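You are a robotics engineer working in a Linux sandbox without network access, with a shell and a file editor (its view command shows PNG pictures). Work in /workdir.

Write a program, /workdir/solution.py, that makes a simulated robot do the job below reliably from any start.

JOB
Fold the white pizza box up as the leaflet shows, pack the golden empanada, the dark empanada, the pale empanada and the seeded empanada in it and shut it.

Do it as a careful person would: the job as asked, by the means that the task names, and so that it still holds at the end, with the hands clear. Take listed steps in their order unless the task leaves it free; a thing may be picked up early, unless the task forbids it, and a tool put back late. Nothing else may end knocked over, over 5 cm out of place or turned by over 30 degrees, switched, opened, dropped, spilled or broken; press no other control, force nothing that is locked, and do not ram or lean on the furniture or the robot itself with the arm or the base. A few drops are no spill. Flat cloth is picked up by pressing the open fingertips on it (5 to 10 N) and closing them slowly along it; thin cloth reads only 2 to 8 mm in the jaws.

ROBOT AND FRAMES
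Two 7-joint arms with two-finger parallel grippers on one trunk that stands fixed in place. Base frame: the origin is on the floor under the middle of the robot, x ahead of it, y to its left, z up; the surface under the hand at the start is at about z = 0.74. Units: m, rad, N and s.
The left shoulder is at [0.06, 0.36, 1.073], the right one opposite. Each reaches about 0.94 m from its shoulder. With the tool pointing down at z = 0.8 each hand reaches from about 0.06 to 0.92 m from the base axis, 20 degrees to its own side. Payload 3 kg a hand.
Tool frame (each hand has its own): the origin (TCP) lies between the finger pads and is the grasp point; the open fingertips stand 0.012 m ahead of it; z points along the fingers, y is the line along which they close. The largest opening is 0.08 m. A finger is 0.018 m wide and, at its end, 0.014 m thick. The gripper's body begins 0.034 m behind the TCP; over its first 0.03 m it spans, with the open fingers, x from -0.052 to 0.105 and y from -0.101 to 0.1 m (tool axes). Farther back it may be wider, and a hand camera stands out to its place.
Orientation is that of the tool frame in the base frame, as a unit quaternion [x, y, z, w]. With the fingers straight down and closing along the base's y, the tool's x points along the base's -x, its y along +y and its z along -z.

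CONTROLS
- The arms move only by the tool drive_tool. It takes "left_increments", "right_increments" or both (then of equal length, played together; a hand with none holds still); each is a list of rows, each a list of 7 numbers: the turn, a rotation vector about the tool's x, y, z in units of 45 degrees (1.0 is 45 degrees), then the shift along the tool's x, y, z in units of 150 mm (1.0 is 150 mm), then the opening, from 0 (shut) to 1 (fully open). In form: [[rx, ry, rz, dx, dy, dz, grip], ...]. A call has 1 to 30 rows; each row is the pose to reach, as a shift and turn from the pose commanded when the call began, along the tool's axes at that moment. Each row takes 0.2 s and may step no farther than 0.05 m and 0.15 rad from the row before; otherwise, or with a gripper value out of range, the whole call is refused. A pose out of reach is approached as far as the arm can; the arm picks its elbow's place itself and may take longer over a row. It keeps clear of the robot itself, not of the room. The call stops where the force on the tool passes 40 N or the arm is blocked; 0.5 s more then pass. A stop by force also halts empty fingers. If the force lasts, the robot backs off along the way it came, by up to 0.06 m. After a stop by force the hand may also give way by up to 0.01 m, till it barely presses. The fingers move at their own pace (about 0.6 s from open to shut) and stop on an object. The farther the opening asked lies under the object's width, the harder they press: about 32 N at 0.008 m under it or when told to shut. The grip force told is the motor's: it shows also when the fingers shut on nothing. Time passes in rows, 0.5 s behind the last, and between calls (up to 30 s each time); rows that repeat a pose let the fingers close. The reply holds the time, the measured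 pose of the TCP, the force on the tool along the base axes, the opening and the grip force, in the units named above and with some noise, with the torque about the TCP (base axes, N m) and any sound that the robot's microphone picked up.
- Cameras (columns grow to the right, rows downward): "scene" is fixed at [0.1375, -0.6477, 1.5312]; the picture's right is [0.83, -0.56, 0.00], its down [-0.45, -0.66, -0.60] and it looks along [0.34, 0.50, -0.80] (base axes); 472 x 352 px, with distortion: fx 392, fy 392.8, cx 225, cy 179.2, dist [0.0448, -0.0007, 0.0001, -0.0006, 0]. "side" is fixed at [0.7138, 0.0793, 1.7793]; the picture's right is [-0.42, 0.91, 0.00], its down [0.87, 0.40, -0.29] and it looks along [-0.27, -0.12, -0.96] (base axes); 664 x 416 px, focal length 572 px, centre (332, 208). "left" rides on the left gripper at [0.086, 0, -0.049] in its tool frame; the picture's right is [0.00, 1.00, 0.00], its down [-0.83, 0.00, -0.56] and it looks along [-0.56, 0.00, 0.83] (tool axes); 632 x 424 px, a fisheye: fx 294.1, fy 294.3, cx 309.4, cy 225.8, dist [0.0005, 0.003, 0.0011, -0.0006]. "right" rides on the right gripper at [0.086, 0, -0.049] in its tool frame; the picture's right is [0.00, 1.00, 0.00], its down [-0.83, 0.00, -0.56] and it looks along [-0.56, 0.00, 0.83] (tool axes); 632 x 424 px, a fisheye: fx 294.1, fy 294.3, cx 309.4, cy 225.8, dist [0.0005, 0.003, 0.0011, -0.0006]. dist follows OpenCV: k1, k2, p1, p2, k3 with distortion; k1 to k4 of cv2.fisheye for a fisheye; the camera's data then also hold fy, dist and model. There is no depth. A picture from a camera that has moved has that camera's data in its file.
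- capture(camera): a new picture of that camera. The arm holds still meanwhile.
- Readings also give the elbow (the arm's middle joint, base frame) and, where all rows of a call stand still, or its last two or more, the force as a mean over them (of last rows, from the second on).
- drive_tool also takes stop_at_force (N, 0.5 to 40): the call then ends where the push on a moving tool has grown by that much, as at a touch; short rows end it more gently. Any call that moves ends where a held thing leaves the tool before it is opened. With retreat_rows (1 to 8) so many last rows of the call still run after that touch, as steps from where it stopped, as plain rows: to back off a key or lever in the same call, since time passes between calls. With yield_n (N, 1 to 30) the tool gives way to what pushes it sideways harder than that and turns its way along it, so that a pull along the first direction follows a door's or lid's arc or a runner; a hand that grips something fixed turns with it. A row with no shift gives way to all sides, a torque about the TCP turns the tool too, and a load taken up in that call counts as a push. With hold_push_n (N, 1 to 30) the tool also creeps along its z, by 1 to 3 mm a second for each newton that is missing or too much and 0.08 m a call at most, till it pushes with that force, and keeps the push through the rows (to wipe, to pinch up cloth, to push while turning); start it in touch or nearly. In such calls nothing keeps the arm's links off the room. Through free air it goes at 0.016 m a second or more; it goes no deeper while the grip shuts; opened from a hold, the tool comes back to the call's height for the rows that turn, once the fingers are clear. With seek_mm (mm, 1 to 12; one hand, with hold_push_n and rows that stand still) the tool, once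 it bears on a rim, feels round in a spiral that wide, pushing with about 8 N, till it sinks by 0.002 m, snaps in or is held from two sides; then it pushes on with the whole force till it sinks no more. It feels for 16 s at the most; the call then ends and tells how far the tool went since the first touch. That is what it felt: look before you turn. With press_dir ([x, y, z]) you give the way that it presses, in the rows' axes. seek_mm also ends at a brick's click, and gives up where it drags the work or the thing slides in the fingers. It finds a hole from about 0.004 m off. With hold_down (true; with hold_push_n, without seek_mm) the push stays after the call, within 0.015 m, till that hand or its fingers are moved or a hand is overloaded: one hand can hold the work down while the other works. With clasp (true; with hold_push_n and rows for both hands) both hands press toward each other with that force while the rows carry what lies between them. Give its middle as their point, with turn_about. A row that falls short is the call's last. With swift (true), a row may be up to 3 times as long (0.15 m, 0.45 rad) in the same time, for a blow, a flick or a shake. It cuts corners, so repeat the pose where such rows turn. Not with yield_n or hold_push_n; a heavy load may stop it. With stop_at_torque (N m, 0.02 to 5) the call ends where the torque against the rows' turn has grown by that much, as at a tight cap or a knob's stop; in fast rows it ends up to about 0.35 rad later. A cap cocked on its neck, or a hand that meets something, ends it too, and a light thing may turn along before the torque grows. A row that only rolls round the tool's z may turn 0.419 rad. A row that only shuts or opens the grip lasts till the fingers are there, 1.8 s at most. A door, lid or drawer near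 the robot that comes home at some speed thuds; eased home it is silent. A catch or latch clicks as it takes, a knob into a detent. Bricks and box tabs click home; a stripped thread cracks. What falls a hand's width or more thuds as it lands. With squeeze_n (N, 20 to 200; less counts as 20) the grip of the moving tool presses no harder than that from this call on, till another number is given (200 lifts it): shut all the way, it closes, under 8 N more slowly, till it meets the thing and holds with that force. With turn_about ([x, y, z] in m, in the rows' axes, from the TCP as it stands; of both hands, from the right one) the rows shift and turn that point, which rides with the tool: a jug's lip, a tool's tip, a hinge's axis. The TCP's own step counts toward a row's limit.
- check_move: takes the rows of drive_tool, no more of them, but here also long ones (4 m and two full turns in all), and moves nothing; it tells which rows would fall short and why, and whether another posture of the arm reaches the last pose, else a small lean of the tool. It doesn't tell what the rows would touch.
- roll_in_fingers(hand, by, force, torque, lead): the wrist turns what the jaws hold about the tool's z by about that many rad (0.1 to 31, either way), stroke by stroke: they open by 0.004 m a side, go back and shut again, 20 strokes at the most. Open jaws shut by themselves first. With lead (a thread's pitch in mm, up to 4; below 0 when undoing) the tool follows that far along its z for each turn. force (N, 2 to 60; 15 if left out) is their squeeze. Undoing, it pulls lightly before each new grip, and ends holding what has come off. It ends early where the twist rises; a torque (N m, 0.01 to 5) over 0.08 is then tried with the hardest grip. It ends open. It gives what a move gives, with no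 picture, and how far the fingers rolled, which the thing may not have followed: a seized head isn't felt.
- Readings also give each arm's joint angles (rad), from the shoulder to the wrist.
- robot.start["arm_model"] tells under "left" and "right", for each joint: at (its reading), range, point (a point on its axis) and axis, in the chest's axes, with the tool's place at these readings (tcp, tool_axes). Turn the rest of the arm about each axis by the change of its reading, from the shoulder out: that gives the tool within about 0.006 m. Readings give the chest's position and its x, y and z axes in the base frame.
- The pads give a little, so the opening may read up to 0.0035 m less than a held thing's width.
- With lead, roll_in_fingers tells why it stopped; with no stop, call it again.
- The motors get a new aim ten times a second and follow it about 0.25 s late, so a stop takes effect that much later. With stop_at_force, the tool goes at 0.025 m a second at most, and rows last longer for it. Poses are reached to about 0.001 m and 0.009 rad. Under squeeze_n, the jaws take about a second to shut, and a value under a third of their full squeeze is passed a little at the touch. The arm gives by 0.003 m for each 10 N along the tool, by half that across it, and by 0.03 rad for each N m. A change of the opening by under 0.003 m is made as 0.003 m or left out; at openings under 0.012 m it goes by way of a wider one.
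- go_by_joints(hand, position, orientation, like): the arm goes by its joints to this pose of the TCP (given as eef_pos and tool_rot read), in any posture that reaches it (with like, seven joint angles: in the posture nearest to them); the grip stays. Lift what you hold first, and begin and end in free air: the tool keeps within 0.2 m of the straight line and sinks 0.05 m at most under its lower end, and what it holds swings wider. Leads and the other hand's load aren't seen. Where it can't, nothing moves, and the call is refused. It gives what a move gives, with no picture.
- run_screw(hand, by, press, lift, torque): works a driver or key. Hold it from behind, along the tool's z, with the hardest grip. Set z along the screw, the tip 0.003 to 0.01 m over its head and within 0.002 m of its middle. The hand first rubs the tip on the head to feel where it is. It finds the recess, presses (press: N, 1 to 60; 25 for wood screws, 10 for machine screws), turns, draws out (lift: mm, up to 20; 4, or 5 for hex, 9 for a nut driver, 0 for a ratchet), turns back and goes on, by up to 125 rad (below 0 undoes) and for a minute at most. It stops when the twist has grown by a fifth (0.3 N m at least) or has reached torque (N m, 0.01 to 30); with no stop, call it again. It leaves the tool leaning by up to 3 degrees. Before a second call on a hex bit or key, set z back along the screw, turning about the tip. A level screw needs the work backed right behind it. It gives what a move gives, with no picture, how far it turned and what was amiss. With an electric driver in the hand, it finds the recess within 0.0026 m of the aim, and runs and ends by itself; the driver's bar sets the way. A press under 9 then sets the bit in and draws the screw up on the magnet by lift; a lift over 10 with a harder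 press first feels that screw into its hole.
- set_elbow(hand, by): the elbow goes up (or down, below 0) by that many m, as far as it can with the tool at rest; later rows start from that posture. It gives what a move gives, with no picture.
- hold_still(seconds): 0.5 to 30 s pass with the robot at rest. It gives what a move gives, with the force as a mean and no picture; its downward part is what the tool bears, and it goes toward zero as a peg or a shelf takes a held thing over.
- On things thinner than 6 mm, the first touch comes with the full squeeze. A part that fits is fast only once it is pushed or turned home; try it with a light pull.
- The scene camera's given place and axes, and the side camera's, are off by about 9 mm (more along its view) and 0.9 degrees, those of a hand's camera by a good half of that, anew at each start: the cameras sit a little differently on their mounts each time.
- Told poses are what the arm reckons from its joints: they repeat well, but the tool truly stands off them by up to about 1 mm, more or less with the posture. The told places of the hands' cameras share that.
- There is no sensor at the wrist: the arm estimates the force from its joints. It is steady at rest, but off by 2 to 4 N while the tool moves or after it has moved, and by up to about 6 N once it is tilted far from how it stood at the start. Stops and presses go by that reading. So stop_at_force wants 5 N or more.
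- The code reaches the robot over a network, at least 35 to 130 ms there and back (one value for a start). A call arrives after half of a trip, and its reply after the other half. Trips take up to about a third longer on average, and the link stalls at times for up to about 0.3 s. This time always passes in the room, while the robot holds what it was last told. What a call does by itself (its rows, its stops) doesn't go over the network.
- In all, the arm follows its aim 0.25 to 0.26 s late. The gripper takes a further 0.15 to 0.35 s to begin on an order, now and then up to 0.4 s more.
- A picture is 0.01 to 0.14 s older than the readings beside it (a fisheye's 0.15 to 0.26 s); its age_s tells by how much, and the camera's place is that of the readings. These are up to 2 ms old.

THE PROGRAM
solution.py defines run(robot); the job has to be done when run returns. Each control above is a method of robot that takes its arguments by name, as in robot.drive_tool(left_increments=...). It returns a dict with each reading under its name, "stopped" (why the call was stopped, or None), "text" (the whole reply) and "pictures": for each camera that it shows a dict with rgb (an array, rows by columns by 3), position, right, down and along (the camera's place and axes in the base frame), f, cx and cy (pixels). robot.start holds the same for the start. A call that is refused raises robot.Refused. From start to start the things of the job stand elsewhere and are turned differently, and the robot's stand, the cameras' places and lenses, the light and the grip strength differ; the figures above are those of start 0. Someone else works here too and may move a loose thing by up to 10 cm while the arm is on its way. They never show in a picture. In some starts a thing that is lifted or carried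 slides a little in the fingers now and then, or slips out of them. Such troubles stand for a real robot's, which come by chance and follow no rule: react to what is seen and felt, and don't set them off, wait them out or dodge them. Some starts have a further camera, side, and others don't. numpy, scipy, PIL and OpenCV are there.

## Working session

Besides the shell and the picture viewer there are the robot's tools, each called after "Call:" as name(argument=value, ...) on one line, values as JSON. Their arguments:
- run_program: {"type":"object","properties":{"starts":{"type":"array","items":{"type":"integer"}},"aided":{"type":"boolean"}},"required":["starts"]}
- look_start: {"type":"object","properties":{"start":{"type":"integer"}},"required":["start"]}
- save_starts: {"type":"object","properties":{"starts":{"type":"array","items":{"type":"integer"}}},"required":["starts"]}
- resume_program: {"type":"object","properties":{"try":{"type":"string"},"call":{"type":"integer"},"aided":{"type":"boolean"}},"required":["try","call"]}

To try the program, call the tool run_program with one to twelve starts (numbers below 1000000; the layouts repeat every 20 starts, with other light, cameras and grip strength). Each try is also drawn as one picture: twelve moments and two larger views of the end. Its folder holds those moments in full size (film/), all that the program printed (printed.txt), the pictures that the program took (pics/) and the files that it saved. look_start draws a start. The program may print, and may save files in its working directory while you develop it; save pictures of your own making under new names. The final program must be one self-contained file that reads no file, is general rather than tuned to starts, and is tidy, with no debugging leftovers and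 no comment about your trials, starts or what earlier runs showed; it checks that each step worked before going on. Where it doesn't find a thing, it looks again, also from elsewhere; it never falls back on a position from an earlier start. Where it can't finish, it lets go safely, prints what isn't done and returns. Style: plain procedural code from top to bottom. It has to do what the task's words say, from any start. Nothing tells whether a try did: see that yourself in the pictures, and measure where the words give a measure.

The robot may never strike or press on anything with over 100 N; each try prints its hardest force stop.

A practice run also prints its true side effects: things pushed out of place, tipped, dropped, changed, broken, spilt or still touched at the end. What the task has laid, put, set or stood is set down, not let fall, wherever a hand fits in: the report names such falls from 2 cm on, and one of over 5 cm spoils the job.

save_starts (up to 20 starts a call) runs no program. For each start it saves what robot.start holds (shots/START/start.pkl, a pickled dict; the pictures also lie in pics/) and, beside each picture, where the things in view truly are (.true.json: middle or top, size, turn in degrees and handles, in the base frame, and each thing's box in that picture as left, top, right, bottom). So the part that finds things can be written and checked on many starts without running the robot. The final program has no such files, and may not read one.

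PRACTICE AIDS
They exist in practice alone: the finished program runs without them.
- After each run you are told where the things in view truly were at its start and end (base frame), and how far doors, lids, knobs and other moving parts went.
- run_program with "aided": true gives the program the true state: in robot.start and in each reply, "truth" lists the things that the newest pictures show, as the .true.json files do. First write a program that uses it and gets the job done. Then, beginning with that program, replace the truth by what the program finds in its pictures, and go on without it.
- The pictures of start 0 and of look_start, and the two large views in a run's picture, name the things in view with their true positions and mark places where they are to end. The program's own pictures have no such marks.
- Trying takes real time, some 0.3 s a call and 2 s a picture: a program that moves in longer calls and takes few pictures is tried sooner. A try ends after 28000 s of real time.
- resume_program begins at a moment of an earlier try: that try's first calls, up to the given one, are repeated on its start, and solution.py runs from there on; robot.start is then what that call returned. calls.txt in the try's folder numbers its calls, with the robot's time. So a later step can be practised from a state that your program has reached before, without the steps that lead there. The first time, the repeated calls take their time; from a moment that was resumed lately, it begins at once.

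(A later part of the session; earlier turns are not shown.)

```bash
cd /workdir; cat src/g_fold.py src/h_lid.py src/i_pack.py src/z_run.py; cat src/dev_hook.py src/dev_x.py
```

```text
# ---------------------------------------------------------------- holding and sliding the box

def hover(hand, point, rotation, contact=(0, 0, TIP), opening=0):
    fly(hand, on_box((point[0], point[1], max(point[2] + 0.02, 0.075)), rotation, contact, opening), ceiling())


def come_down(hand, point, rotation, contact=(0, 0, TIP)):
    move(hand, on_box(point, rotation, contact), stop_at_force=10)


def press(hand, point, rotation, contact, newtons):
    """Come down on the card and press on it with about that force."""
    come_down(hand, point + Z * 0.005, rotation, contact)
    free = force(hand)[2]
    move(hand, shifted(hand, -Z * (0.005 + 0.7 * newtons / STIFFNESS)), step=0.003)
    for _ in range(4):
        lack = newtons - (force(hand)[2] - free)
        if lack < max(0.15 * newtons, 1.5):
            return
        move(hand, shifted(hand, -Z * min(lack / STIFFNESS, 0.004)))
    raise Trouble(f'the {hand} hand feels no card under it')


def holding(hand, point, yaw, pitch, newtons, opening=0):
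    """How a hand that leans out of the other's way holds the box down."""
    return SimpleNamespace(hand=hand, point=np.array(point), rotation=posture(yaw, pitch), newtons=newtons,
                           contact=np.array([HALF_FINGER * np.sign(pitch), 0, TIP]), opening=opening)


def ease(hand):
    """Let a hand that holds the box down press less hard."""
    move(hand, shifted(hand, Z * np.clip((force(hand)[2] - 17) / STIFFNESS, 0, 0.004)))


def other(hand):
    return HANDS[hand == 'left']


def take_places(holder, point, rotation, contact=(0, 0, TIP), opening=0):
    """One hand holds the box down; the other waits over a point and sees that the box is where it was."""
    for hand in ('right', 'left'):
        if hand == holder.hand:
            hover(hand, holder.point, holder.rotation, holder.contact, holder.opening)
        else:
            hover(hand, point, rotation, contact, opening)
    press(holder.hand, holder.point, holder.rotation, holder.contact, holder.newtons)
    check_box(other(holder.hand))


def let_go():
    """Both hands come away from the box. The left one parks, and the right one too if its shoulder has wound up."""
    for hand in HANDS:
        width = S.reply[hand + '_width']
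        if width > 0.002 and S.aim[hand][2] < width - 0.0015:
            drive({hand: [(None, None, width + 0.016)]})
    for hand in sorted(HANDS, key=lambda hand: -tool(hand)[0][2]):
        rise(hand, ceiling())
    park('left', ceiling())
    first, _, third = S.reply['right_joint angles'][:3]
    if abs(first - third) > 2:
        park('right', ceiling())


def slide(way):
    """Slide the box along a way, or its first part: by a wall if one stands, else with both hands pressed on it."""
    way = way[np.abs(way[:, 2] - way[0, 2]) < 55]
    if S.angles['near wall'] > 60:
        hands, lean = ['right'], turn(Y, 90 - S.angles['near wall'])
        handle = PANELS['near wall'].crease + lean @ Z * 0.032, lean @ posture(90)
        hover('right', *handle, opening=0.04)
        check_box('right')
        come_down('right', *handle)
        grip('right', 0)
        move('right', shifted('right', Z * 0.001))
    else:
        hands, twist = HANDS, 180 - (way[0, 2] + way[-1, 2]) / 2
        left, right = (turn(Z, twist) @ (s * 0.045, -s * 0.118, CARD) for s in (1, -1))
        take_places(holding('left', left, twist, 0, 6), right, posture(twist))
        press('right', right, posture(twist), Z * TIP, 6)
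    grips = {hand: (to_box(S.aim[hand][0]), box_axes().T @ S.aim[hand][1]) for hand in hands}
    paths = {hand: [] for hand in hands}
    for S.box in way[1:]:
        for hand in hands:
            paths[hand].append(on_box(*grips[hand], contact=(0, 0, 0)))
    if drive(paths, step=0.003 if hands == HANDS else 0.012):
        raise Trouble('the box does not slide')


# ---------------------------------------------------------------- folding

FOLDS = {
    'near wall': (0, -90, holding('right', (-0.055, 0, CARD), 0, -40, 26)),
    'far wall': (0, 90, holding('left', (0.038, 0, CARD), 0, 20, 26)),
    'near wing': (0.215, -90, holding('right', (-0.05, 0.215, CARD), 0, -40, 26)),
    'far wing': (0.215, 90, holding('left', (0.038, 0.215, CARD), 0, 20, 26)),
    'flap': (0, 0, holding('left', (0, 0.185, CARD), -90, 22, 26))}
FRONT_HOME = {'front': 90, 'top': 81, 'inner': 98, 'near front ear': 90, 'far front ear': 90}


def lift_edge(hand, crease, out, length, rotation, contact, newtons, angle):
    """Press a finger's back against the edge of a lying panel, slide it down to the table, and take the edge up
    along its arc. Returns the crease as felt."""
    def spot(beyond, height):
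        return on_box(crease + out * (length + beyond) + Z * height, rotation, contact)

    rotation = rotation @ turn(X, 2 * np.sign(contact[1]))
    press(hand, crease + out * (length - 0.012) + Z * CARD, rotation, contact, 8)
    top = tool_point(hand, contact)[2]
    move(hand, spot(-0.012, top + 0.004), spot(0.006, top + 0.004), spot(0.006, top - 0.002), step=0.006)
    for _ in range(3):
        miss = top - 0.002 - tool_point(hand, contact)[2]
        if abs(miss) < 0.0003:
            break
        move(hand, shifted(hand, Z * miss))
    free = force(hand) @ out
    if drive({hand: [shifted(hand, -out * 0.012)], other(hand): [shifted(other(hand), out * 0.003)]}, step=0.004):
        raise Trouble('the finger is stopped short of the edge')
    for _ in range(4):
        push = force(hand) @ out - free
        if push > newtons - 1.5:
            break
        move(hand, shifted(hand, -out * min(0.004, (newtons - push) / 1200)))
    else:
        raise Trouble('the finger finds no edge')
    felt = tool_point(hand, contact) * [1, 1, 0] - out * length
    radius = length - (to_box(tool(hand)[0]) - to_box(S.aim[hand][0])) @ out
    arc = [shifted(hand, radius * (out * (np.cos(a) - 1) + Z * np.sin(a))) for a in np.radians(np.arange(0, angle + 1, 5))]
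    move(hand, shifted(hand, Z * (top - CARD - tool_point(hand, contact)[2] - push / STIFFNESS)), step=0.003)
    move(hand, *arc)
    return felt


def fold_up(name, angle):
    """Fold a wall, a wing or the flap over to that angle and hold it there, so that it springs back upright."""
    place, yaw, holder = FOLDS[name]
    hand, panel, rotation, rest = other(holder.hand), PANELS[name], posture(yaw), S.angles[name]
    out, crease = panel.out, panel.crease * [1, 1, 0] + Y * place
    length = ((panel.outline - panel.crease) @ out).max()
    back = np.array([0, FINGER, TIP])

    def on_face(degrees, opening=None):
        """The fingertip on the panel's outer face. Past upright the fingers open, which keeps the hands apart."""
        radius, (sine, cosine) = length - 0.011, (np.sin(np.radians(degrees)), np.cos(np.radians(degrees)))
        opening = opening or min(OPEN, max(0, -2.4 * radius * cosine))
        point = crease + out * (radius * cosine + CARD / 2 * sine) + Z * (radius * sine + CARD / 2 * (1 - cosine))
        return on_box(point, rotation, back + Y * opening / 2, opening)

    def on_edge(degrees, beyond):
        sine, cosine = np.sin(np.radians(degrees)), np.cos(np.radians(degrees))
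        return crease + out * (length * cosine + beyond) + Z * max(length * sine - 0.008, 0.002)

    if rest < 6:
        take_places(holder, crease + out * (length - 0.012), rotation, back)
        crease = lift_edge(hand, crease, out, length, rotation, back, 12, 65)
    else:
        take_places(holder, on_edge(min(rest, 90), 0.012), rotation, back)
        come_down(hand, on_edge(min(rest, 90), 0.012), rotation, back)
        move(hand, *(on_box(on_edge(degrees, -0.002), rotation, back) for degrees in np.arange(min(rest, 65), 66, 5)))
    move(hand, *map(on_face, np.repeat((85, *np.linspace(99, angle, 7)), 2)), step=0.006)
    wait(8)
    move(hand, *(on_face(degrees, S.aim[hand][2]) for degrees in np.arange(angle - 10, 0.6 * angle - 18, -10)))
    S.angles[name] = SPRING_BACK * angle


def fold_ear(name, angle):
    """Take an ear by its faces and turn it about its crease; hold it there, so that it springs back square."""
    side, end, _ = name.split()
    s, e = SIDES[side], ENDS[end]
    holder = (holding('right', (0, 0.135, CARD), -90, -40, 20, OPEN) if end == 'front' else
              holding('left', (0, -0.135, CARD), -90, 25, 20, OPEN))
    hand, rest = other(holder.hand), S.angles[name]
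    yaw = -90 if end == 'front' or side == 'near' else 90

    def on_ear(degrees):
        """The pads on the ear. As it turns they lean its wall inward, which the turning would else drag out."""
        lean = turn(Y, s * (90 - np.interp(degrees, (rest + 10, 90, 140), (S.angles[side + ' wall'], 92, 97))))
        swing = lean @ turn(Z, s * e * degrees)
        crease = PANELS[side + ' wall'].crease + Y * e * 0.088 + lean @ Z * 0.027
        return crease + swing @ Y * e * 0.044, swing @ posture(yaw)

    take_places(holder, *on_ear(rest), opening=0.04)
    come_down(hand, *on_ear(rest))
    grip(hand, 0.005)
    follow(hand, [on_box(*on_ear(degrees)) for degrees in np.linspace(rest, angle, 24)[1:]])
    wait(8)
    S.angles[name] = SPRING_BACK * angle
    follow(hand, [on_box(*on_ear(degrees)) for degrees in np.linspace(angle, 0.6 * angle - 5, 10)[1:]])
    grip(hand, 0.02)


def over_front(y, z, roll, opening, touch):
    """The left hand across the front wall, with its inner finger's back or pad, or its outer finger's pad, at a point."""
    offset = {'back': -opening / 2 - FINGER, 'pad': -opening / 2, 'outer pad': opening / 2}[touch]
    return on_box((0, y, z), posture(0, 0, roll), (0, offset, TIP), opening)


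def raise_front():
    """Stand the front wall up by its free end, and bend its top and the inner wall over."""
    crease, length, back = PANELS['front'].crease * [1, 1, 0], 0.106, np.array([0, -FINGER, TIP])
    if S.angles['front'] < 12:
        crease = lift_edge('left', crease, -Y, length, posture(), back, 8, 70)
        wait(3)
        move('left', *(on_box(crease + (length + 0.004) * turn(X, -degrees) @ -Y + Z * 0.0015, posture(), back)
                       for degrees in (60, 50)))
        move('left', shifted('left', Z * 0.04))
    ease('right')
    arc = []
    for degrees in (27, 35, 45, 55, 65, 75, 82, 88, 91):
        sine, cosine, overlap = np.sin(np.radians(degrees)), np.cos(np.radians(degrees)), 0.017 - degrees * 8e-5
        arc.append(over_front(-0.0916 - length * cosine - CARD / 2 * sine - overlap * 0.17 * (degrees < 80),
                              CARD / 2 + length * sine - overlap, 10, 0.045, 'back'))
    reach('left', over_front(-0.205, 0.13, 10, 0.045, 'back'))
    move('left', over_front(-0.2, 0.035, 10, 0.045, 'back'), stop_at_force=10)
    move('left', *arc, step=0.008)
    wait(6)
    for pose in ((-0.087, 0.095, 20), (-0.076, 0.092, 30), (-0.068, 0.085, 35)):
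        move('left', over_front(*pose, 0.045, 'back'), step=0.008)
    for pose in ((-0.077, 0.071, 35), (-0.076, 0.064, 30), (-0.075, 0.057, 20)):
        move('left', over_front(*pose, 0.045, 'pad'), step=0.008)


def push_front_up():
    """Stand the front wall up again where its top and the inner wall are bent over already."""
    def on_wall(degrees, beyond=0):
        return over_front(*(PANELS['front'].crease + turn(X, -degrees) @ (0, -0.04, -CARD / 2) - Y * beyond)[1:],
                          35, 0.045, 'outer pad')

    rest = S.angles['front'] - 5
    reach('left', (on_wall(rest, 0.012)[0] + Z * 0.1, *on_wall(rest)[1:]))
    move('left', on_wall(rest, 0.012), stop_at_force=10)
    move('left', *map(on_wall, np.linspace(rest, 88, 6)), step=0.008)
    move('left', over_front(-0.094, 0.036, 20, 0.03, 'outer pad'), step=0.008)


def fold_front():
    """Raise the front wall, roll its top and the inner wall over the ears, and rock the tabs into their slots."""
    holder = holding('right', (0, 0.086, CARD), -90, -50, 24 if S.angles['front'] < 12 else 16, 0.032)
    take_places(holder, np.array((0, -0.1856, 0)), posture(), (0, -FINGER, TIP))
    if S.angles['front'] < 84:
        push_front_up() if S.angles['top'] + S.angles['inner'] > 75 else raise_front()
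        S.angles.update(front=50, top=50, inner=60)
        for pose in ((-0.074, 0.05, 10, 0.036), (-0.073, 0.04, 0, 0.03), (-0.073, 0.028, 0, 0.03), (-0.073, 0.016, 0, 0.024)):
            move('left', over_front(*pose, 'pad'), step=0.008)
    else:
        reach('left', over_front(-0.103, 0.08, 0, 0.03, 'outer pad'))
        move('left', over_front(-0.103, 0.016, 0, 0.03, 'outer pad'), stop_at_force=10)
    move('right', shifted('right', Z * 0.014), shifted('right', (0, 0.035, 0.014)))
    press('right', holder.point + Y * 0.035, holder.rotation, holder.contact, 12)
    move('left', over_front(-0.094, 0.015, 0, 0.016, 'outer pad'), step=0.008)
    closed = 0
    for _ in range(9):
        for roll in (6, 0, -4, -8, 0):
            move('left', (*over_front(-0.0933, 0.0155, roll, S.reply['left_width'], 'outer pad')[:2], 0), step=0.004)
        closed += S.reply['left_width'] < 0.0102
        if S.clicks >= 2 or closed > 2:
            break
    if not closed and S.clicks < 2:
        raise Trouble('the inner wall does not go home')
    move('left', over_front(-0.103, 0.017, 0, 0.03, 'outer pad'))
    S.angles.update(FRONT_HOME)
    for place, newtons in ((0, 12), (0.055, 22), (-0.055, 22), (0, 30)):
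        rise('left', 0.07)
        reach('left', on_box((place, -0.088, 0.07), posture(), opening=0))
        press('left', np.array((place, -0.088, WALL_TOP)), posture(), Z * TIP, newtons)
        wait(1)
        if S.clicks >= 2:
            return


# ---------------------------------------------------------------- the lid

def lift_lid():
    """Take the lid by a wing and lift it, so that it stays far enough off the table for a finger."""
    def on_wing(degrees):
        return PANELS['back'].crease + turn(X, degrees) @ (-0.097, 0.168, 0.034), posture(90, -0.45 * degrees), (0, 0, 0)

    rest = S.angles['back'] + S.angles['lid']
    take_places(holding('left', (0, -0.09, WALL_TOP), -90, 20, 18), on_wing(rest)[0] + Z * 0.03, *on_wing(rest)[1:], 0.032)
    come_down('right', *on_wing(rest))
    grip('right', 0)
    if S.reply['right_width'] < 0.0015:
        raise Trouble('the fingers missed the wing')
    move('right', *(on_box(*on_wing(degrees)) for degrees in np.linspace(rest, 64, 16)[1:]))
    wait(6)
    S.angles.update(back=19, lid=0)
    follow('right', [on_box(*on_wing(degrees)) for degrees in np.linspace(64, 38, 6)[1:]])
    grip('right', 0.032)
    move('right', shifted('right', (0, -0.03, 0.05)))


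def on_lid(degrees):
    """The right hand's open fingers against the lid's outside, once back wall and lid have turned that far in all."""
    lean = np.interp(degrees, (0, 90, 160, 180), (32, 32, 30, 20))
    crease = PANELS['back'].crease + turn(X, min(degrees, 90)) @ Y * 0.0509
    if degrees < 90 - lean:
        radius, contact = 0.1745, (-HALF_FINGER, 0, -0.006)
    else:
        radius, contact = np.interp(degrees, (100, 135), (0.1565, 0.128)), (-HALF_FINGER, 0, TIP)
< truncated lines 301-390 >
...in_box(place)[:2]) < PANELS['floor'].outline.max(0)[:2]) else 0


def over(place, height, yaw, opening=None):
    return np.array([place[0], place[1], TABLE + height + TIP]), posture(yaw), opening


def holds(newtons=0.6):
    """Whether the left fingers press on something; a reading that says no is taken again."""
    if S.reply['left_grasp_force'] < newtons:
        wait(0.6)
    return S.reply['left_grasp_force'] >= newtons


def narrow(opening):
    """Close the left fingers to about that opening. They move by whole millimetres and squeeze on where that leaves
    them wider than asked, so the step asked for is a little under a whole number."""
    width = S.reply['left_width']
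    grip('left', width - round(width - opening, 3) + 0.00028)


def close_softly():
    for opening in (0.06, 0.0555, 0.051):
        narrow(opening)
    for opening in (0.047, 0.046, 0.045, 0.044):
        narrow(opening)
        wait(0.6)
        if holds(1.1):
            return
        grip('left', S.reply['left_width'] + 0.0033)
    raise Trouble('the fingers find no empanada')


def carry(pose):
    for _ in range(3):
        if not holds():
            raise Trouble('the empanada has slipped out')
        with suppress(Trouble):
            return fly('left', pose, CARRY)
    raise Trouble('the empanada does not get to the box')


def nearest_empanada(view, place, extent):
    found = find_empanadas(view, place, extent, ground(place) + 0.01)
    found = [empanada for empanada in found if np.linalg.norm(empanada.place[:2] - place[:2]) < extent]
    if not found:
        raise Trouble('the empanada is no longer there')
    return min(found, key=lambda empanada: np.linalg.norm(empanada.place[:2] - place[:2]))


def pick(place):
    """Take the empanada there across its middle, softly. Returns the hand's turn against it."""
    flip = min((0, 180), key=lambda flip: abs(wrap(place[2] + flip - heading(place[:2] - SHOULDER['left']) - 138)))
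    yaw = place[2] + flip
    view = view_from('left', place[:2] + turn(Z, yaw)[:2, 0] * 0.035, 0.2, yaw, 0)
    place = nearest_empanada(view, place, 0.03).place
    yaw += wrap(2 * (place[2] - yaw)) / 2
    fly('left', over(place, CARRY, yaw, 0.066), CARRY)
    if np.linalg.norm(nearest_empanada(snap('left'), place, 0.03).place[:2] - place[:2]) > 0.007:
        raise Trouble('the empanada has moved')
    move('left', over(place, ground(place) + 0.035, yaw))
    move('left', over(place, ground(place) + 0.005, yaw), stop_at_force=6)
    close_softly()
    rise('left', CARRY)
    return wrap(yaw - place[2])


def put(slot, flip):
    """Carry the empanada over the front wall and set it down on the box's floor."""
    place, yaw = to_base((*slot[:2], 0)), S.box[2] + slot[2] + flip
    for stop in (to_base((slot[0], -0.16, 0)), place):
        carry(over(stop, CARRY, yaw))
    drive({'left': [over(place, CARD + 0.0065, yaw)]}, stop_at_force=7)
    grip('left', 0.056)
    rise('left', CARRY)


def look_into_box(laid):
    """Where empanadas lie in the box, in its frame: those seen, and any that was laid there and does not show."""
    found = find_empanadas(look(None, 'left'), S.box, 0.1, CARD + 0.01)
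    seen = [in_box(empanada.place) for empanada in found if ground(empanada.place) == CARD]
    return seen + [place for place in laid if all(np.linalg.norm((place - other)[:2]) > 0.035 for other in seen)]


def room_among(packed):
    """The place for one more empanada and the fingers: the first free slot, moved as far as it takes to clear the others."""
    def cost(place):
        points = FOOTPRINT @ turn(Z, place[2]).T + [*place[:2], 0]
        overlap = sum(np.maximum(-beyond_rim(in_frame(points, other)), 0).sum() for other in packed)
        return 2 * overlap + min(np.linalg.norm(place - slot) + 0.01 * (k // 2) + 0.001 * k for k, slot in enumerate(SLOTS))

    return min((np.array([x, y, yaw]) for x in np.arange(-0.048, 0.049, 0.003) for y in np.arange(-0.033, 0.042, 0.002)
                for yaw in (0, 180)), key=cost)


def find_loose(places):
    """The empanadas outside the box, sought from over these places, in the order in which they are to be packed."""
    for middle in places:
        view = view_from('left', (min(middle[0], 0.62), min(middle[1], 0.36)), 0.34)
        found = [empanada for empanada in find_empanadas(view, middle, 0.22, BOARD_TOP + 0.01)
                 if ground(empanada.place) != CARD and empanada.score > 0.6]
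        if found:
            return sorted(found, key=lambda empanada: KINDS.index(kind_of(empanada)))
    return []


def pack():
    """Lay the empanadas into the box, the back row first, till all four lie there and none outside."""
    park('right', ceiling())
    laid = []
    for _ in range(10):
        packed, board = look_into_box(laid), S.board[:2]
        elsewhere = [(board + to_base(-Y * 0.1)[:2]) / 2, to_base(-Y * 0.14), board + (0.1, 0.1), board - (0.1, -0.1)]
        loose = find_loose([board] + (elsewhere if len(packed) < len(KINDS) else []))
        if not loose:
            if len(packed) < len(KINDS):
                raise Trouble('an empanada is not to be found')
            park('left', ceiling())
            return
        try:
            slot = room_among(packed)
            put(slot, pick(loose[0].place))
            laid.append(slot)
        except Trouble as trouble:
            print(trouble)
            if holds():
                drive({'left': [over(tool('left')[0], CARD + 0.0065, heading(tool('left')[1][:, 0]))]}, stop_at_force=6)
            grip('left', 0.058)
    raise Trouble('the empanadas do not get into the box')


# ---------------------------------------------------------------- the job

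def work(stage, panel, action, done):
    """Do a step at its place, and again till the picture shows that it has worked."""
    for _ in range(6):
        if done():
            return
        bring_to(stage)
        attempt(action, panel)
    if not done():
        raise Trouble(f'the {panel} does not stay as it should')


def crease(name, stage, fold, least, aim):
    """Overfold a panel by as much as it springs back, and by more if it then still stands short."""
    def action():
        angle = min(held[-1] * aim / S.angles[name] if S.angles[name] > 0.45 * held[-1] else aim / SPRING_BACK, 172)
        fold(name, angle)
        held.append(angle)

    held = [np.inf]
    work(stage, name, action, lambda: S.angles[name] >= least)


def lid_angle():
    return S.angles['back'] + S.angles['lid']


def do_job(to_do):
    survey()
    look()
    for side in SIDES:
        crease(side + ' wall', side + ' wall', fold_up, 83, 88)
    to_do.remove('side walls')
    for side in SIDES:
        for end in ENDS:
            crease(f'{side} {end} ear', side + ' ears', fold_ear, 78, 83 if end == 'front' else 85)
    to_do.remove('ears')
    work('front', 'front', fold_front, lambda: S.clicks >= 2 and S.angles['front'] > 85)
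    S.fast = FRONT_HOME
    S.angles.update(FRONT_HOME)
    to_do.remove('front wall')
    for side in SIDES:
        crease(side + ' wing', side + ' wing', fold_up, 87.5, 89)
    crease('flap', 'lid', fold_up, 65, 71)
    to_do.remove('wings and flap')
    work('lid', 'back', lift_lid, lambda: lid_angle() > 15)
    work('lid', 'back', raise_back, lambda: S.angles['back'] > 28)
    to_do.remove('back wall')
    pack()
    to_do.remove('packing')
    work('lid', 'back', shut_lid, lambda: lid_angle() > 178.5)
    to_do.remove('shutting the lid')


def run(robot):
    S.robot, S.reply, S.clicks = robot, robot.start, 0
    S.box, S.doubted = np.array([0.5, -0.2, 180.0]), np.zeros(2)
    S.angles, S.fast = dict.fromkeys(PANELS, 0.0), {}
    S.aim = {hand: (*tool(hand), OPEN) for hand in HANDS}
    to_do = ['side walls', 'ears', 'front wall', 'wings and flap', 'back wall', 'packing', 'shutting the lid']
    try:
        do_job(to_do)
    except (Trouble, robot.Refused) as trouble:
        print(f'Given up, as {trouble}. Not done: {", ".join(to_do)}.')
        with suppress(Trouble, robot.Refused):
            let_go()


# ================================================================ development only
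import pickle, os, time, traceback
np.set_printoptions(precision=3, suppress=True, linewidth=200)
import builtins
QUIET = False
def print(*a, **k):
    if QUIET and 'file' not in k and not str(a[0]).startswith('Given up'):
        with open('log.txt', 'a') as f: builtins.print(*a, file=f)
    else: builtins.print(*a, **k)
CALLS = []; DATA = []; TRACE = (); ONLY = (); STOP_AT = 0
NAMES = {'right side': 'near wall', 'left side': 'far wall', 'front wall': 'front', 'wall top': 'top', 'inner wall': 'inner',
         'back wall': 'back', 'lid': 'lid', 'lid flap': 'flap', 'right lid wing': 'near wing', 'left lid wing': 'far wing',
         'right front ear': 'near front ear', 'left front ear': 'far front ear', 'right back ear': 'near back ear', 'left back ear': 'far back ear'}
SHORT = dict(zip(NAMES.values(), 'nW fW F T I Bk Lid Fl nG fG nF fF nB fB'.split()))
def named(truth): return {t['name'].replace('white pizza box', '').strip() or 'box': t for t in truth or []}
def truebox(T):
    b = T['box']; a = np.radians(b['yaw']); c = np.array(b['centre'][:2])
    M = {'front wall': (0, -.0916), 'right side': (.1015, 0), 'left side': (-.1015, 0), 'back wall': (0, .0916)}
    A = np.array([(0, 0)] + [M[k] for k in M if k in T], float); Q = np.array([c] + [T[k]['pivot'][:2] for k in M if k in T]); A0 = A - A.mean(0); Q0 = Q - Q.mean(0)
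    if len(A) >= 4: a = np.arctan2((A0[:, 0] * Q0[:, 1] - A0[:, 1] * Q0[:, 0]).sum(), (A0 * Q0).sum())
    c = Q.mean(0) - turn(Z, np.degrees(a))[:2, :2] @ A.mean(0)
    return np.r_[c, np.degrees(a) % 360]
def trueangles(T): return {NAMES[k]: T[k]['now'] for k in NAMES if k in T}
def fmt(A): return ' '.join(f'{SHORT[k]}{A[k]:.0f}' for k in SHORT if k in A and abs(A[k]) > 0.9)
def snap(hand):
    wait(0.5); r = S.robot.capture(camera=hand); view = take_in(hand, r['pictures'][hand])
    view.T = named(r.get('truth')); view.pic = r['pictures'][hand]
    view.rec = dict(hand=hand, pic=view.pic, T=view.T, box=S.box.copy(), angles=dict(S.angles), call=S.robot.n, tag=traceback.extract_stack()[-2].name,
                    stack=[f.name for f in traceback.extract_stack()[-6:-1]], aim=dict(S.aim), mount=dict(getattr(S, 'mount', {})))
    DATA.append(view.rec); return view
class Counted:
    def __init__(s, robot): s.r = robot; s.n = 0; s.start = robot.start; s.Refused = robot.Refused
    def __getattr__(s, name):
        def call(**kw):
            s.n += 1; r = getattr(s.r, name)(**kw)
            extra = [l for l in r.get('text', '').split('\n') if not l.startswith(('time', 'left_', 'right_', 'chest', 'left joints', 'right joints', 'stops so far'))]
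            if extra and name != 'capture': print(f'   !{s.n}', ' '.join(extra).replace('out of reach, approached as far as the arm can', 'OOR').replace('; the commanded pose is now the measured one', '')[:150], [f.name for f in traceback.extract_stack()[-6:-1] if f.name not in ('drive', 'move')])
            if TRACE and name != 'capture' and any(f.name in TRACE for f in traceback.extract_stack()):
                T = named(r.get('truth')); b = truebox(T) if 'box' in T else None
                hs = ' '.join(f"{h[0].upper()}{np.round(to_box(np.array(r[h + '_eef_pos']) + Rotation.from_quat(r[h + '_tool_rot']).as_matrix()[:, 2] * TIP) * 1000, 1)}f{np.round(np.array(r[h + '_ft_force']) @ box_axes()).astype(int)}w{r[h + '_width'] * 1000:.0f}" for h in HANDS)
                A = trueangles(T); A = {k: v for k, v in A.items() if not ONLY or SHORT[k] in ONLY}
                print(f'  {s.n + S.offset}', fmt(A), '' if b is None else f'b{np.round(in_box(b)[:2] * 1000).astype(int)}{wrap(b[2] - S.box[2]):.0f}', hs.replace('  ', ' ').replace('[ ', '[').replace('  ', ' '))
            if name != 'capture':
                T = named(r.get('truth'))
                CALLS.append(dict(n=s.n + S.offset, name=name, r={k: v for k, v in r.items() if k not in ('pictures', 'truth', 'text')}, extra=extra, box=S.box.copy(), aim=dict(S.aim),
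                                  stack=[f.name for f in traceback.extract_stack()[-9:-1]], T=T, kw=kw))
            if STOP_AT and s.n >= STOP_AT: raise SystemError('enough')
            return r
        return call
def dump():
    pickle.dump(DATA, open('data.pkl', 'wb')); pickle.dump(CALLS, open('calls.pkl', 'wb'))
def checkpoint():
    st = {k: v for k, v in vars(S).items() if k not in ('robot', 'reply', 'fit')}
    pickle.dump(st, open(f'state_{S.robot.n + S.offset}.pkl', 'wb'))
def logged(f):
    def g(*a, **k):
        print(f'[{S.robot.n + S.offset}] {f.__name__}', *[np.round(x, 3) if not isinstance(x, str) else x for x in a if not isinstance(x, SimpleNamespace) and np.size(x) < 5], *([a[0][-1]] if f.__name__ == 'slide' else []))
        return f(*a, **k)
    return g
for _n in ('slide', 'fold_up', 'fold_ear', 'fold_front', 'lift_lid', 'raise_back', 'shut_lid', 'pick', 'put'): globals()[_n] = logged(globals()[_n])
_look = look
def look(*a):
    exp = S.box.copy(); n = len(DATA); view = _look(*a); T = view.T; d = in_box(exp); msg = ''
    if 'box' in T:
        e = in_box(truebox(T)); A = trueangles(T)
        msg = f"err {e[0]*1000:.1f} {e[1]*1000:.1f} {wrap(e[2]):.1f} " + ' '.join(f'{SHORT[k]}={A[k]:.0f}' for k in A if abs(A[k] - S.angles[k]) > 2.6)
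    if len(DATA) > n + 1 + bool(a and a[0]): msg += f' PICS {len(DATA) - n}'
    print(f'  {S.robot.n + S.offset} look {np.round(S.box, 3)} exp {d[0]*1000:.0f} {d[1]*1000:.0f} {wrap(d[2]):.0f} sh{SH[-1]:.2f}', fmt(S.angles), msg); checkpoint(); return view
_measure = measure; SH = []
def measure(views, loose):
    views[0].rec.update(loose=loose, fast=S.fast, n=len(views)); SH.append(_measure(views, loose)); views[0].T = {**views[-1].T, **views[0].T}; return SH[-1]
_fe = find_empanadas
def find_empanadas(view, *a):
    F = _fe(view, *a); view.rec['emp'] = a
    if view.rec['stack'][-2] != 'pick' and view.rec['stack'][-1] != 'pick': print('      emp', ' '.join(f'{kind_of(f)[:4]}{f.score:.2f}' + (str(np.round(in_box(f.place) * [1000, 1000, 1]).astype(int)) if ground(f.place) == CARD else '') for f in F))
    return F
_survey = survey
def survey():
    if RESUME:
        vars(S).update(pickle.load(open(RESUME, 'rb'))); S.angles = {k: S.angles.get(k, 0) for k in PANELS}; S.offset = int(RESUME.split('_')[-1][:-4]); return
    _survey(); print('survey', S.box, 'leaflet', S.leaflet, 'board', S.board, 'edge', S.table_edge)
    if 'box' in DATA[0]['T']: print('   true', truebox(DATA[0]['T']))
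_run = run
def run(robot):
    S.offset = 0
    try: _run(Counted(robot))
    except SystemError: pass
    except Exception: traceback.print_exc(limit=-3, file=__import__('sys').stdout)
    finally: dump()
_work = work; SKIP = 0; STEP = [0]
def work(*a):
    STEP[0] += 1
    if STEP[0] > SKIP: _work(*a)
    if STEP[0] == LAST: raise SystemError('last step')
LAST = 0
QUIET = True
```

```bash
cd /workdir; cat src/h_lid.py; sed -n 1,45p src/i_pack.py; cat vt.py; cat cf.py; cat cl.py; cat mock.py; cat /tmp/b.py; ls runs | tail -15; nproc; free -g; df -h /workdir
```

```text
# ---------------------------------------------------------------- the lid

def lift_lid():
    """Take the lid by a wing and lift it, so that it stays far enough off the table for a finger."""
    def on_wing(degrees):
        return PANELS['back'].crease + turn(X, degrees) @ (-0.097, 0.168, 0.034), posture(90, -0.45 * degrees), (0, 0, 0)

    rest = S.angles['back'] + S.angles['lid']
    take_places(holding('left', (0, -0.09, WALL_TOP), -90, 20, 18), on_wing(rest)[0] + Z * 0.03, *on_wing(rest)[1:], 0.032)
    come_down('right', *on_wing(rest))
    grip('right', 0)
    if S.reply['right_width'] < 0.0015:
        raise Trouble('the fingers missed the wing')
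    move('right', *(on_box(*on_wing(degrees)) for degrees in np.linspace(rest, 64, 16)[1:]))
    wait(6)
    S.angles.update(back=19, lid=0)
    follow('right', [on_box(*on_wing(degrees)) for degrees in np.linspace(64, 38, 6)[1:]])
    grip('right', 0.032)
    move('right', shifted('right', (0, -0.03, 0.05)))


def on_lid(degrees):
    """The right hand's open fingers against the lid's outside, once back wall and lid have turned that far in all."""
    lean = np.interp(degrees, (0, 90, 160, 180), (32, 32, 30, 20))
    crease = PANELS['back'].crease + turn(X, min(degrees, 90)) @ Y * 0.0509
    if degrees < 90 - lean:
        radius, contact = 0.1745, (-HALF_FINGER, 0, -0.006)
    else:
        radius, contact = np.interp(degrees, (100, 135), (0.1565, 0.128)), (-HALF_FINGER, 0, TIP)
    if degrees > 180 - lean:
        radius, contact = radius - 2 * HALF_FINGER, (HALF_FINGER, 0, TIP)
    return crease + turn(X, degrees) @ (0, radius, -CARD / 2), posture(90, lean), contact


def sweep(first, last, **options):
    count = int(abs(last - first) / 4) + 2
    move('right', *(on_box(*on_lid(degrees)) for degrees in np.linspace(first, last, count)), **options)


def get_under_lid(pitch):
    """Hold the box by its front wall and bring the right fingers under the lid's end. Returns where the sweep begins."""
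    first = max(S.angles['back'] + S.angles['lid'] - 10, 9)
    point, rotation, contact = on_lid(first)
    outside = np.array((0, 0.36, point[2]))
    take_places(holding('left', (0, -0.09, WALL_TOP), -90, pitch, 13), outside, rotation, contact, OPEN)
    come_down('right', outside, rotation, contact)
    return first


def raise_back():
    """Stand the back wall up with the lid; let go, it sinks back part of the way."""
    first = get_under_lid(20)
    S.angles.update(back=70, lid=0)
    sweep(first, 92)
    wait(3)
    sweep(92, 22)
    S.angles.update(back=40, lid=0)
    move('right', shifted('right', Y * 0.05))


def tuck_in():
    """Turn the lid over and guide its flap in behind the front wall."""
    def guide(y, z):
        return on_box((0, y, z), posture(-90, 42), (-HALF_FINGER, 0, TIP))

    first = get_under_lid(42)
    S.angles.update(back=70, lid=20)
    sweep(first, 144)
    move('left', shifted('left', (0, -0.005, 0.01)), guide(-0.108, 0.086))
    sweep(144, 160)
    move('left', guide(-0.074, 0.086), step=0.006)
    together = np.linspace(0, 1, 5)[1:]
    if drive({'left': [guide(-0.074 - 0.001 * share, 0.086 - 0.014 * share) for share in together],
              'right': [on_box(*on_lid(160 + 7.5 * share)) for share in together]}):
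        raise Trouble('the flap does not go in')
    move('left', guide(-0.115, 0.074), guide(-0.16, 0.14))


def shut_lid():
    """Tuck the flap in, unless it is in already, and press the lid down."""
    if lid_angle() < 168:
        tuck_in()
    else:
        fly('right', on_box(*on_lid(160), OPEN), ceiling())
    sweep(167.5, 180, stop_at_force=15)
    free = force('right')[2]
    for degrees in (181.5, 183, 184.5):
        if force('right')[2] - free < 8:
            move('right', on_box(*on_lid(degrees)))
    wait(8)
    move('right', shifted('right', Z * 0.03), step=0.006)


# ---------------------------------------------------------------- packing

KINDS = ('golden', 'dark', 'pale', 'seeded')
SLOTS = np.array([(-0.045, 0.037, 0), (0.045, 0.037, 180), (-0.045, -0.031, 0), (0.045, -0.031, 180)])
FOOTPRINT = np.array([(0.0435 * np.cos(a), 0.047 * np.sin(a) - 0.022, 0) for a in np.linspace(0, np.pi, 9)]
                     + [(x, -0.022, 0) for x in (-0.022, 0, 0.022)] + [(0, 0, 0)]
                     + [(x, y, 0) for x in (-0.009, 0.009) for y in (-0.04, 0.04)])
CARRY = 0.075


def kind_of(empanada):
    if not 0.69 < empanada.tint < 0.85:
        return 'pale' if empanada.tint > 0.8 else 'dark'
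    return 'seeded' if empanada.specks > 0.027 else 'golden'


def in_box(place):
    """Where a place on the table (x, y, yaw) lies in the box's frame."""
    return np.array([*to_box((*place[:2], TABLE))[:2], place[2] - S.box[2]])


def ground(place):
    """How high what lies at that place rests over the table."""
    if np.all(np.abs(in_frame(np.array([*place[:2], 0]), S.board))[:2] < BOARD[0, :2]):
        return BOARD_TOP
    return CARD if np.all(np.abs(in_box(place)[:2]) < PANELS['floor'].outline.max(0)[:2]) else 0


def over(place, height, yaw, opening=None):
    return np.array([place[0], place[1], TABLE + height + TIP]), posture(yaw), opening


def holds(newtons=0.6):
    """Whether the left fingers press on something; a reading that says no is taken again."""
    if S.reply['left_grasp_force'] < newtons:
        wait(0.6)
    return S.reply['left_grasp_force'] >= newtons


def narrow(opening):
    """Close the left fingers to about that opening. They move by whole millimetres and squeeze on where that leaves
    them wider than asked, so the step asked for is a little under a whole number."""
    width = S.reply['left_width']
import pickle,sys,time,glob
exec(''.join(open(f).read() for f in sorted(glob.glob('/workdir/src/?_*.py'))))
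np.set_printoptions(precision=4,suppress=True,linewidth=200)
_h=open('/workdir/src/dev_hook.py').read()
exec(_h[_h.index('NAMES ='):_h.index('def snap')])
def reset(): S.mount={h:np.zeros(6) for h in HANDS}; S.angles=dict.fromkeys(PANELS,0.0)
def load(run):
    D=pickle.load(open(f'/workdir/runs/{run}/data.pkl','rb'))
    st=sorted(glob.glob(f'/workdir/runs/{run}/state_*.pkl'))
    if st: vars(S).update(pickle.load(open(st[0],'rb')))
    return D
def draw(v,scale=2,crop=60):
    im=cv2.resize(v.rgb,None,fx=scale,fy=scale,interpolation=cv2.INTER_CUBIC); e=edges_seen(v,S.angles); sp=support(v,S.angles,1)
    for a,b,s in zip(project(v,to_base(e.points-e.halves*.6)),project(v,to_base(e.points+e.halves*.6)),sp):
        cv2.line(im,tuple(np.round(((a+.5)*scale-.5)*8).astype(int)),tuple(np.round(((b+.5)*scale-.5)*8).astype(int)),(0,200,0) if s>.5 else (255,0,0),1,cv2.LINE_AA,3)
    return im[:,crop*scale:-crop*scale]
def sheet(ims,n,name='v/s.png'):
    ims=list(ims)+[ims[0]*0]*(-len(ims)%n); cv2.imwrite('/workdir/'+name,np.vstack([np.hstack(ims[k:k+n]) for k in range(0,len(ims),n)])[...,::-1])
exec(open('/workdir/vt.py').read())
C=pickle.load(open(f'/workdir/runs/{sys.argv[1]}/calls.pkl','rb')); a,b=int(sys.argv[2]),int(sys.argv[3]); only=sys.argv[4].split(',')
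for c in C:
    if a<=c['n']<=b:
        r=c['r']; S.box=c['box']; T=c['T']; bb=truebox(T) if 'box' in T else None
        hs=' '.join(f"{h[0].upper()}{np.round(to_box(np.array(r[h + '_eef_pos']) + Rotation.from_quat(r[h + '_tool_rot']).as_matrix()[:, 2] * TIP) * 1000, 1)}f{np.round(np.array(r[h + '_ft_force']) @ box_axes()).astype(int)}w{r[h + '_width'] * 1000:.0f}" for h in HANDS)
        A={k:v for k,v in trueangles(T).items() if SHORT[k] in only}
        print(c['n'],[s for s in c['stack'] if s not in('drive','move','g')][-1][:9],fmt(A),'' if bb is None else f'b{np.round(in_box(bb)[:2] * 1000).astype(int)}{wrap(bb[2] - S.box[2]):.0f}',hs.replace('  ',' ').replace('[ ','[').replace('  ',' '),(c['extra'] or [''])[0][:30])
import pickle,sys,numpy as np
from scipy.spatial.transform import Rotation as R
np.set_printoptions(precision=3,suppress=True,linewidth=220)
C=pickle.load(open(f'/workdir/runs/{sys.argv[1]}/calls.pkl','rb')); h=sys.argv[2]; a,b=int(sys.argv[3]),int(sys.argv[4])
for c in C:
    if a<=c['n']<=b:
        r=c['r']; M=R.from_quat(r[h+'_tool_rot']).as_matrix()
        print(c['n'],c['name'][:5],[s for s in c['stack'] if s not in('drive','move','g')][-2:],np.array(r[h+'_eef_pos']),f"yaw{np.degrees(np.arctan2(M[1,0],M[0,0]))%360:.0f}",'f',np.round(r[h+'_ft_force']).astype(int),f"w{r[h+'_width']*1000:.1f}/{r[h+'_grasp_force']:.1f}",'q',np.round(r[h+'_joint angles'],2),'e',np.round(r[h+'_elbow'],2),(c['extra'] or [''])[0][:40])
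exec(open('/workdir/vt.py').read())
REC=[]; OUT=[X]; CNT=[0]
def _set(h):
    S.reply[h+'_eef_pos']=S.aim[h][0]; S.reply[h+'_tool_rot']=Rotation.from_matrix(S.aim[h][1]).as_quat(); S.reply[h+'_width']=max(S.aim[h][2],.003)
def drive(paths,step=0.04,**o):
    rows=fill_in(paths,0.02)
    for h,ps in rows.items():
        for p in ps:
            if p[0][2]<0.98: REC.append((h,to_box(p[0]),box_axes().T@p[1],p[2]))
        S.aim[h]=ps[-1]; _set(h)
def wait(s): S.clicks=2
def check_box(h): pass
def press(hand,point,rotation,contact,newtons): come_down(hand,point,rotation,contact)
def force(h): CNT[0]+=1; return OUT[0]*CNT[0]*12
def ease(*a): pass
_le=lift_edge
def lift_edge(hand,crease,out,*a): OUT[0]=out; return _le(hand,crease,out,*a)
def fly(hand,pose,height=.13):
    S.aim[hand]=(np.array([*pose[0][:2],max(pose[0][2],TABLE+height+TIP)]),pose[1],S.aim[hand][2] if pose[2] is None else pose[2]); _set(hand); move(hand,pose)
def handpts(p,R,w):
    P=[(x,s*(w/2+t),z) for x in(-.009,.009) for s in(-1,1) for t,z in((.014,.012),(.026,-.024))]
    P+=[(x,y,-.035) for x in(-.02,.02) for y in np.linspace(-.102,.102,5)]+[(x,y,z) for x in(-.03,.03) for y in np.linspace(-.102,.102,5) for z in(-.055,-.1)]
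    P+=[(-.052,y,-.046) for y in(-.018,.018)]+[(x,y,z) for x in(.073,.108) for y in(-.025,.025) for z in(-.05,-.09)]
    P+=[(.05*np.cos(a),.05*np.sin(a),z) for a in np.arange(0,6.2,.8) for z in(-.12,-.18,-.25)]
    return np.array(P)@R.T+p
def start():
    S.box=np.array([.5,-.2,180.]); S.angles=dict.fromkeys(PANELS,0.); S.reply={}; S.clicks=0; S.fast={}
    S.aim={h:(PARK[h],posture(180),OPEN) for h in HANDS}
    for h in HANDS:_set(h)
def record():
    start(); R={}
    def do(stage,f,**after):
        A=dict(S.angles); REC.clear(); f(); pts=np.vstack([handpts(p,r,w) for h,p,r,w in REC])
        R.setdefault(stage,[A,[]])[1].append(pts); S.angles={**A,**{k.replace('_',' '):v for k,v in after.items()}}
    do('near wall',lambda:fold_up('near wall',156),near_wall=86,near_front_ear=-14,near_back_ear=-14)
    do('far wall',lambda:fold_up('far wall',156),far_wall=84,far_front_ear=-16,far_back_ear=-16)
    for s in SIDES:
        for e in ENDS: do(s+' ears',lambda:fold_ear(f'{s} {e} ear',150),**{f'{s}_{e}_ear':85})
    do('front',fold_front,front=90,top=81,inner=98)
    do('near wing',lambda:fold_up('near wing',157),near_wing=89); do('far wing',lambda:fold_up('far wing',157),far_wing=89)
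    do('lid',lambda:fold_up('flap',130),flap=78); do('lid',lift_lid,back=19); do('lid',raise_back,back=35); do('lid',shut_lid)
    return {k:(A,np.vstack(P)) for k,(A,P) in R.items()}
def clear(pts,box,leaf):
    P=pts@turn(Z,box[2]).T+[box[0],box[1],0]; u,v,z=in_frame(P,leaf).T
    a=(z-u*LEAFLET_SLOPE)/np.hypot(1,LEAFLET_SLOPE); b=np.abs(v)-.21; d=np.where((a>0)&(b>0),np.hypot(a,b),np.maximum(a,b)); d=np.maximum(d,z-.27)
    return d.min(),pts[d.argmin()]
if __name__=='__main__':
    R=record(); L=pickle.load(open('lay.pkl','rb'))
    for k in sorted(L):
        l=L[k]; S.box=l['box'].copy(); S.leaflet=l['leaflet']; S.board=l['board']; S.table_edge=l['edge']; line=f'{k:2d} '; n=0
        for st,(A,P) in R.items():
            S.angles=dict(A); g=place_for(st)
            if g is not None: S.box=g; n+=1
            c,p=clear(P,S.box,S.leaflet); line+=f"{'*' if g is not None else ' '}{c*1000:4.0f}"+(str(np.round(p*1000).astype(int)).replace(' ',',').replace(',,',',') if c<.012 else '')+' '
        print(line,n)
exec(open('/workdir/vt.py').read())
D=load('071_start21')
ims=[]
for k,d in enumerate(D):
    if d.get('loose')=='far wall' and d['call']<140:
        S.box=d['box'].copy(); S.angles=dict(d['angles']); S.mount=d['mount']; S.fast={}
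        views=[take_in(x['hand'],x['pic']) for x in D[k:k+d['n']]]
        print(d['call'],fmt(S.angles)); moving=hanging_on('far wall')
        fit_box(views,(12,8,5),without=moving)
        for a in np.arange(0,115,4.5):
            print(a,[round((support(v,{**S.angles,'far wall':a},1)-.4).sum(),1) for v in views],end='; ')
        print(); print(measure(views,'far wall'),fmt(S.angles)); ims+=[draw(v) for v in views]
        S.angles.update({'far wall':87,'far front ear':-14,'far back ear':-14}); print(fit_box(views,(4,3,2),moving),fmt(S.angles)); ims+=[draw(v) for v in views]
sheet([i[:640,100:-100] for i in ims],2)
069_start15
069_start5
070_start4
071_start20
071_start21
071_start26
071_start29
071_start31
071_start32
071_start33
071_start34
071_start35
071_start36
071_start37
071_start38
2
               total        used        free      shared  buff/cache   available
Mem:               3           0           3           0           0           3
Swap:              0           0           0
Filesystem      Size  Used Avail Use% Mounted on
/dev/vda        252G  1.9G   80G   3% /
```

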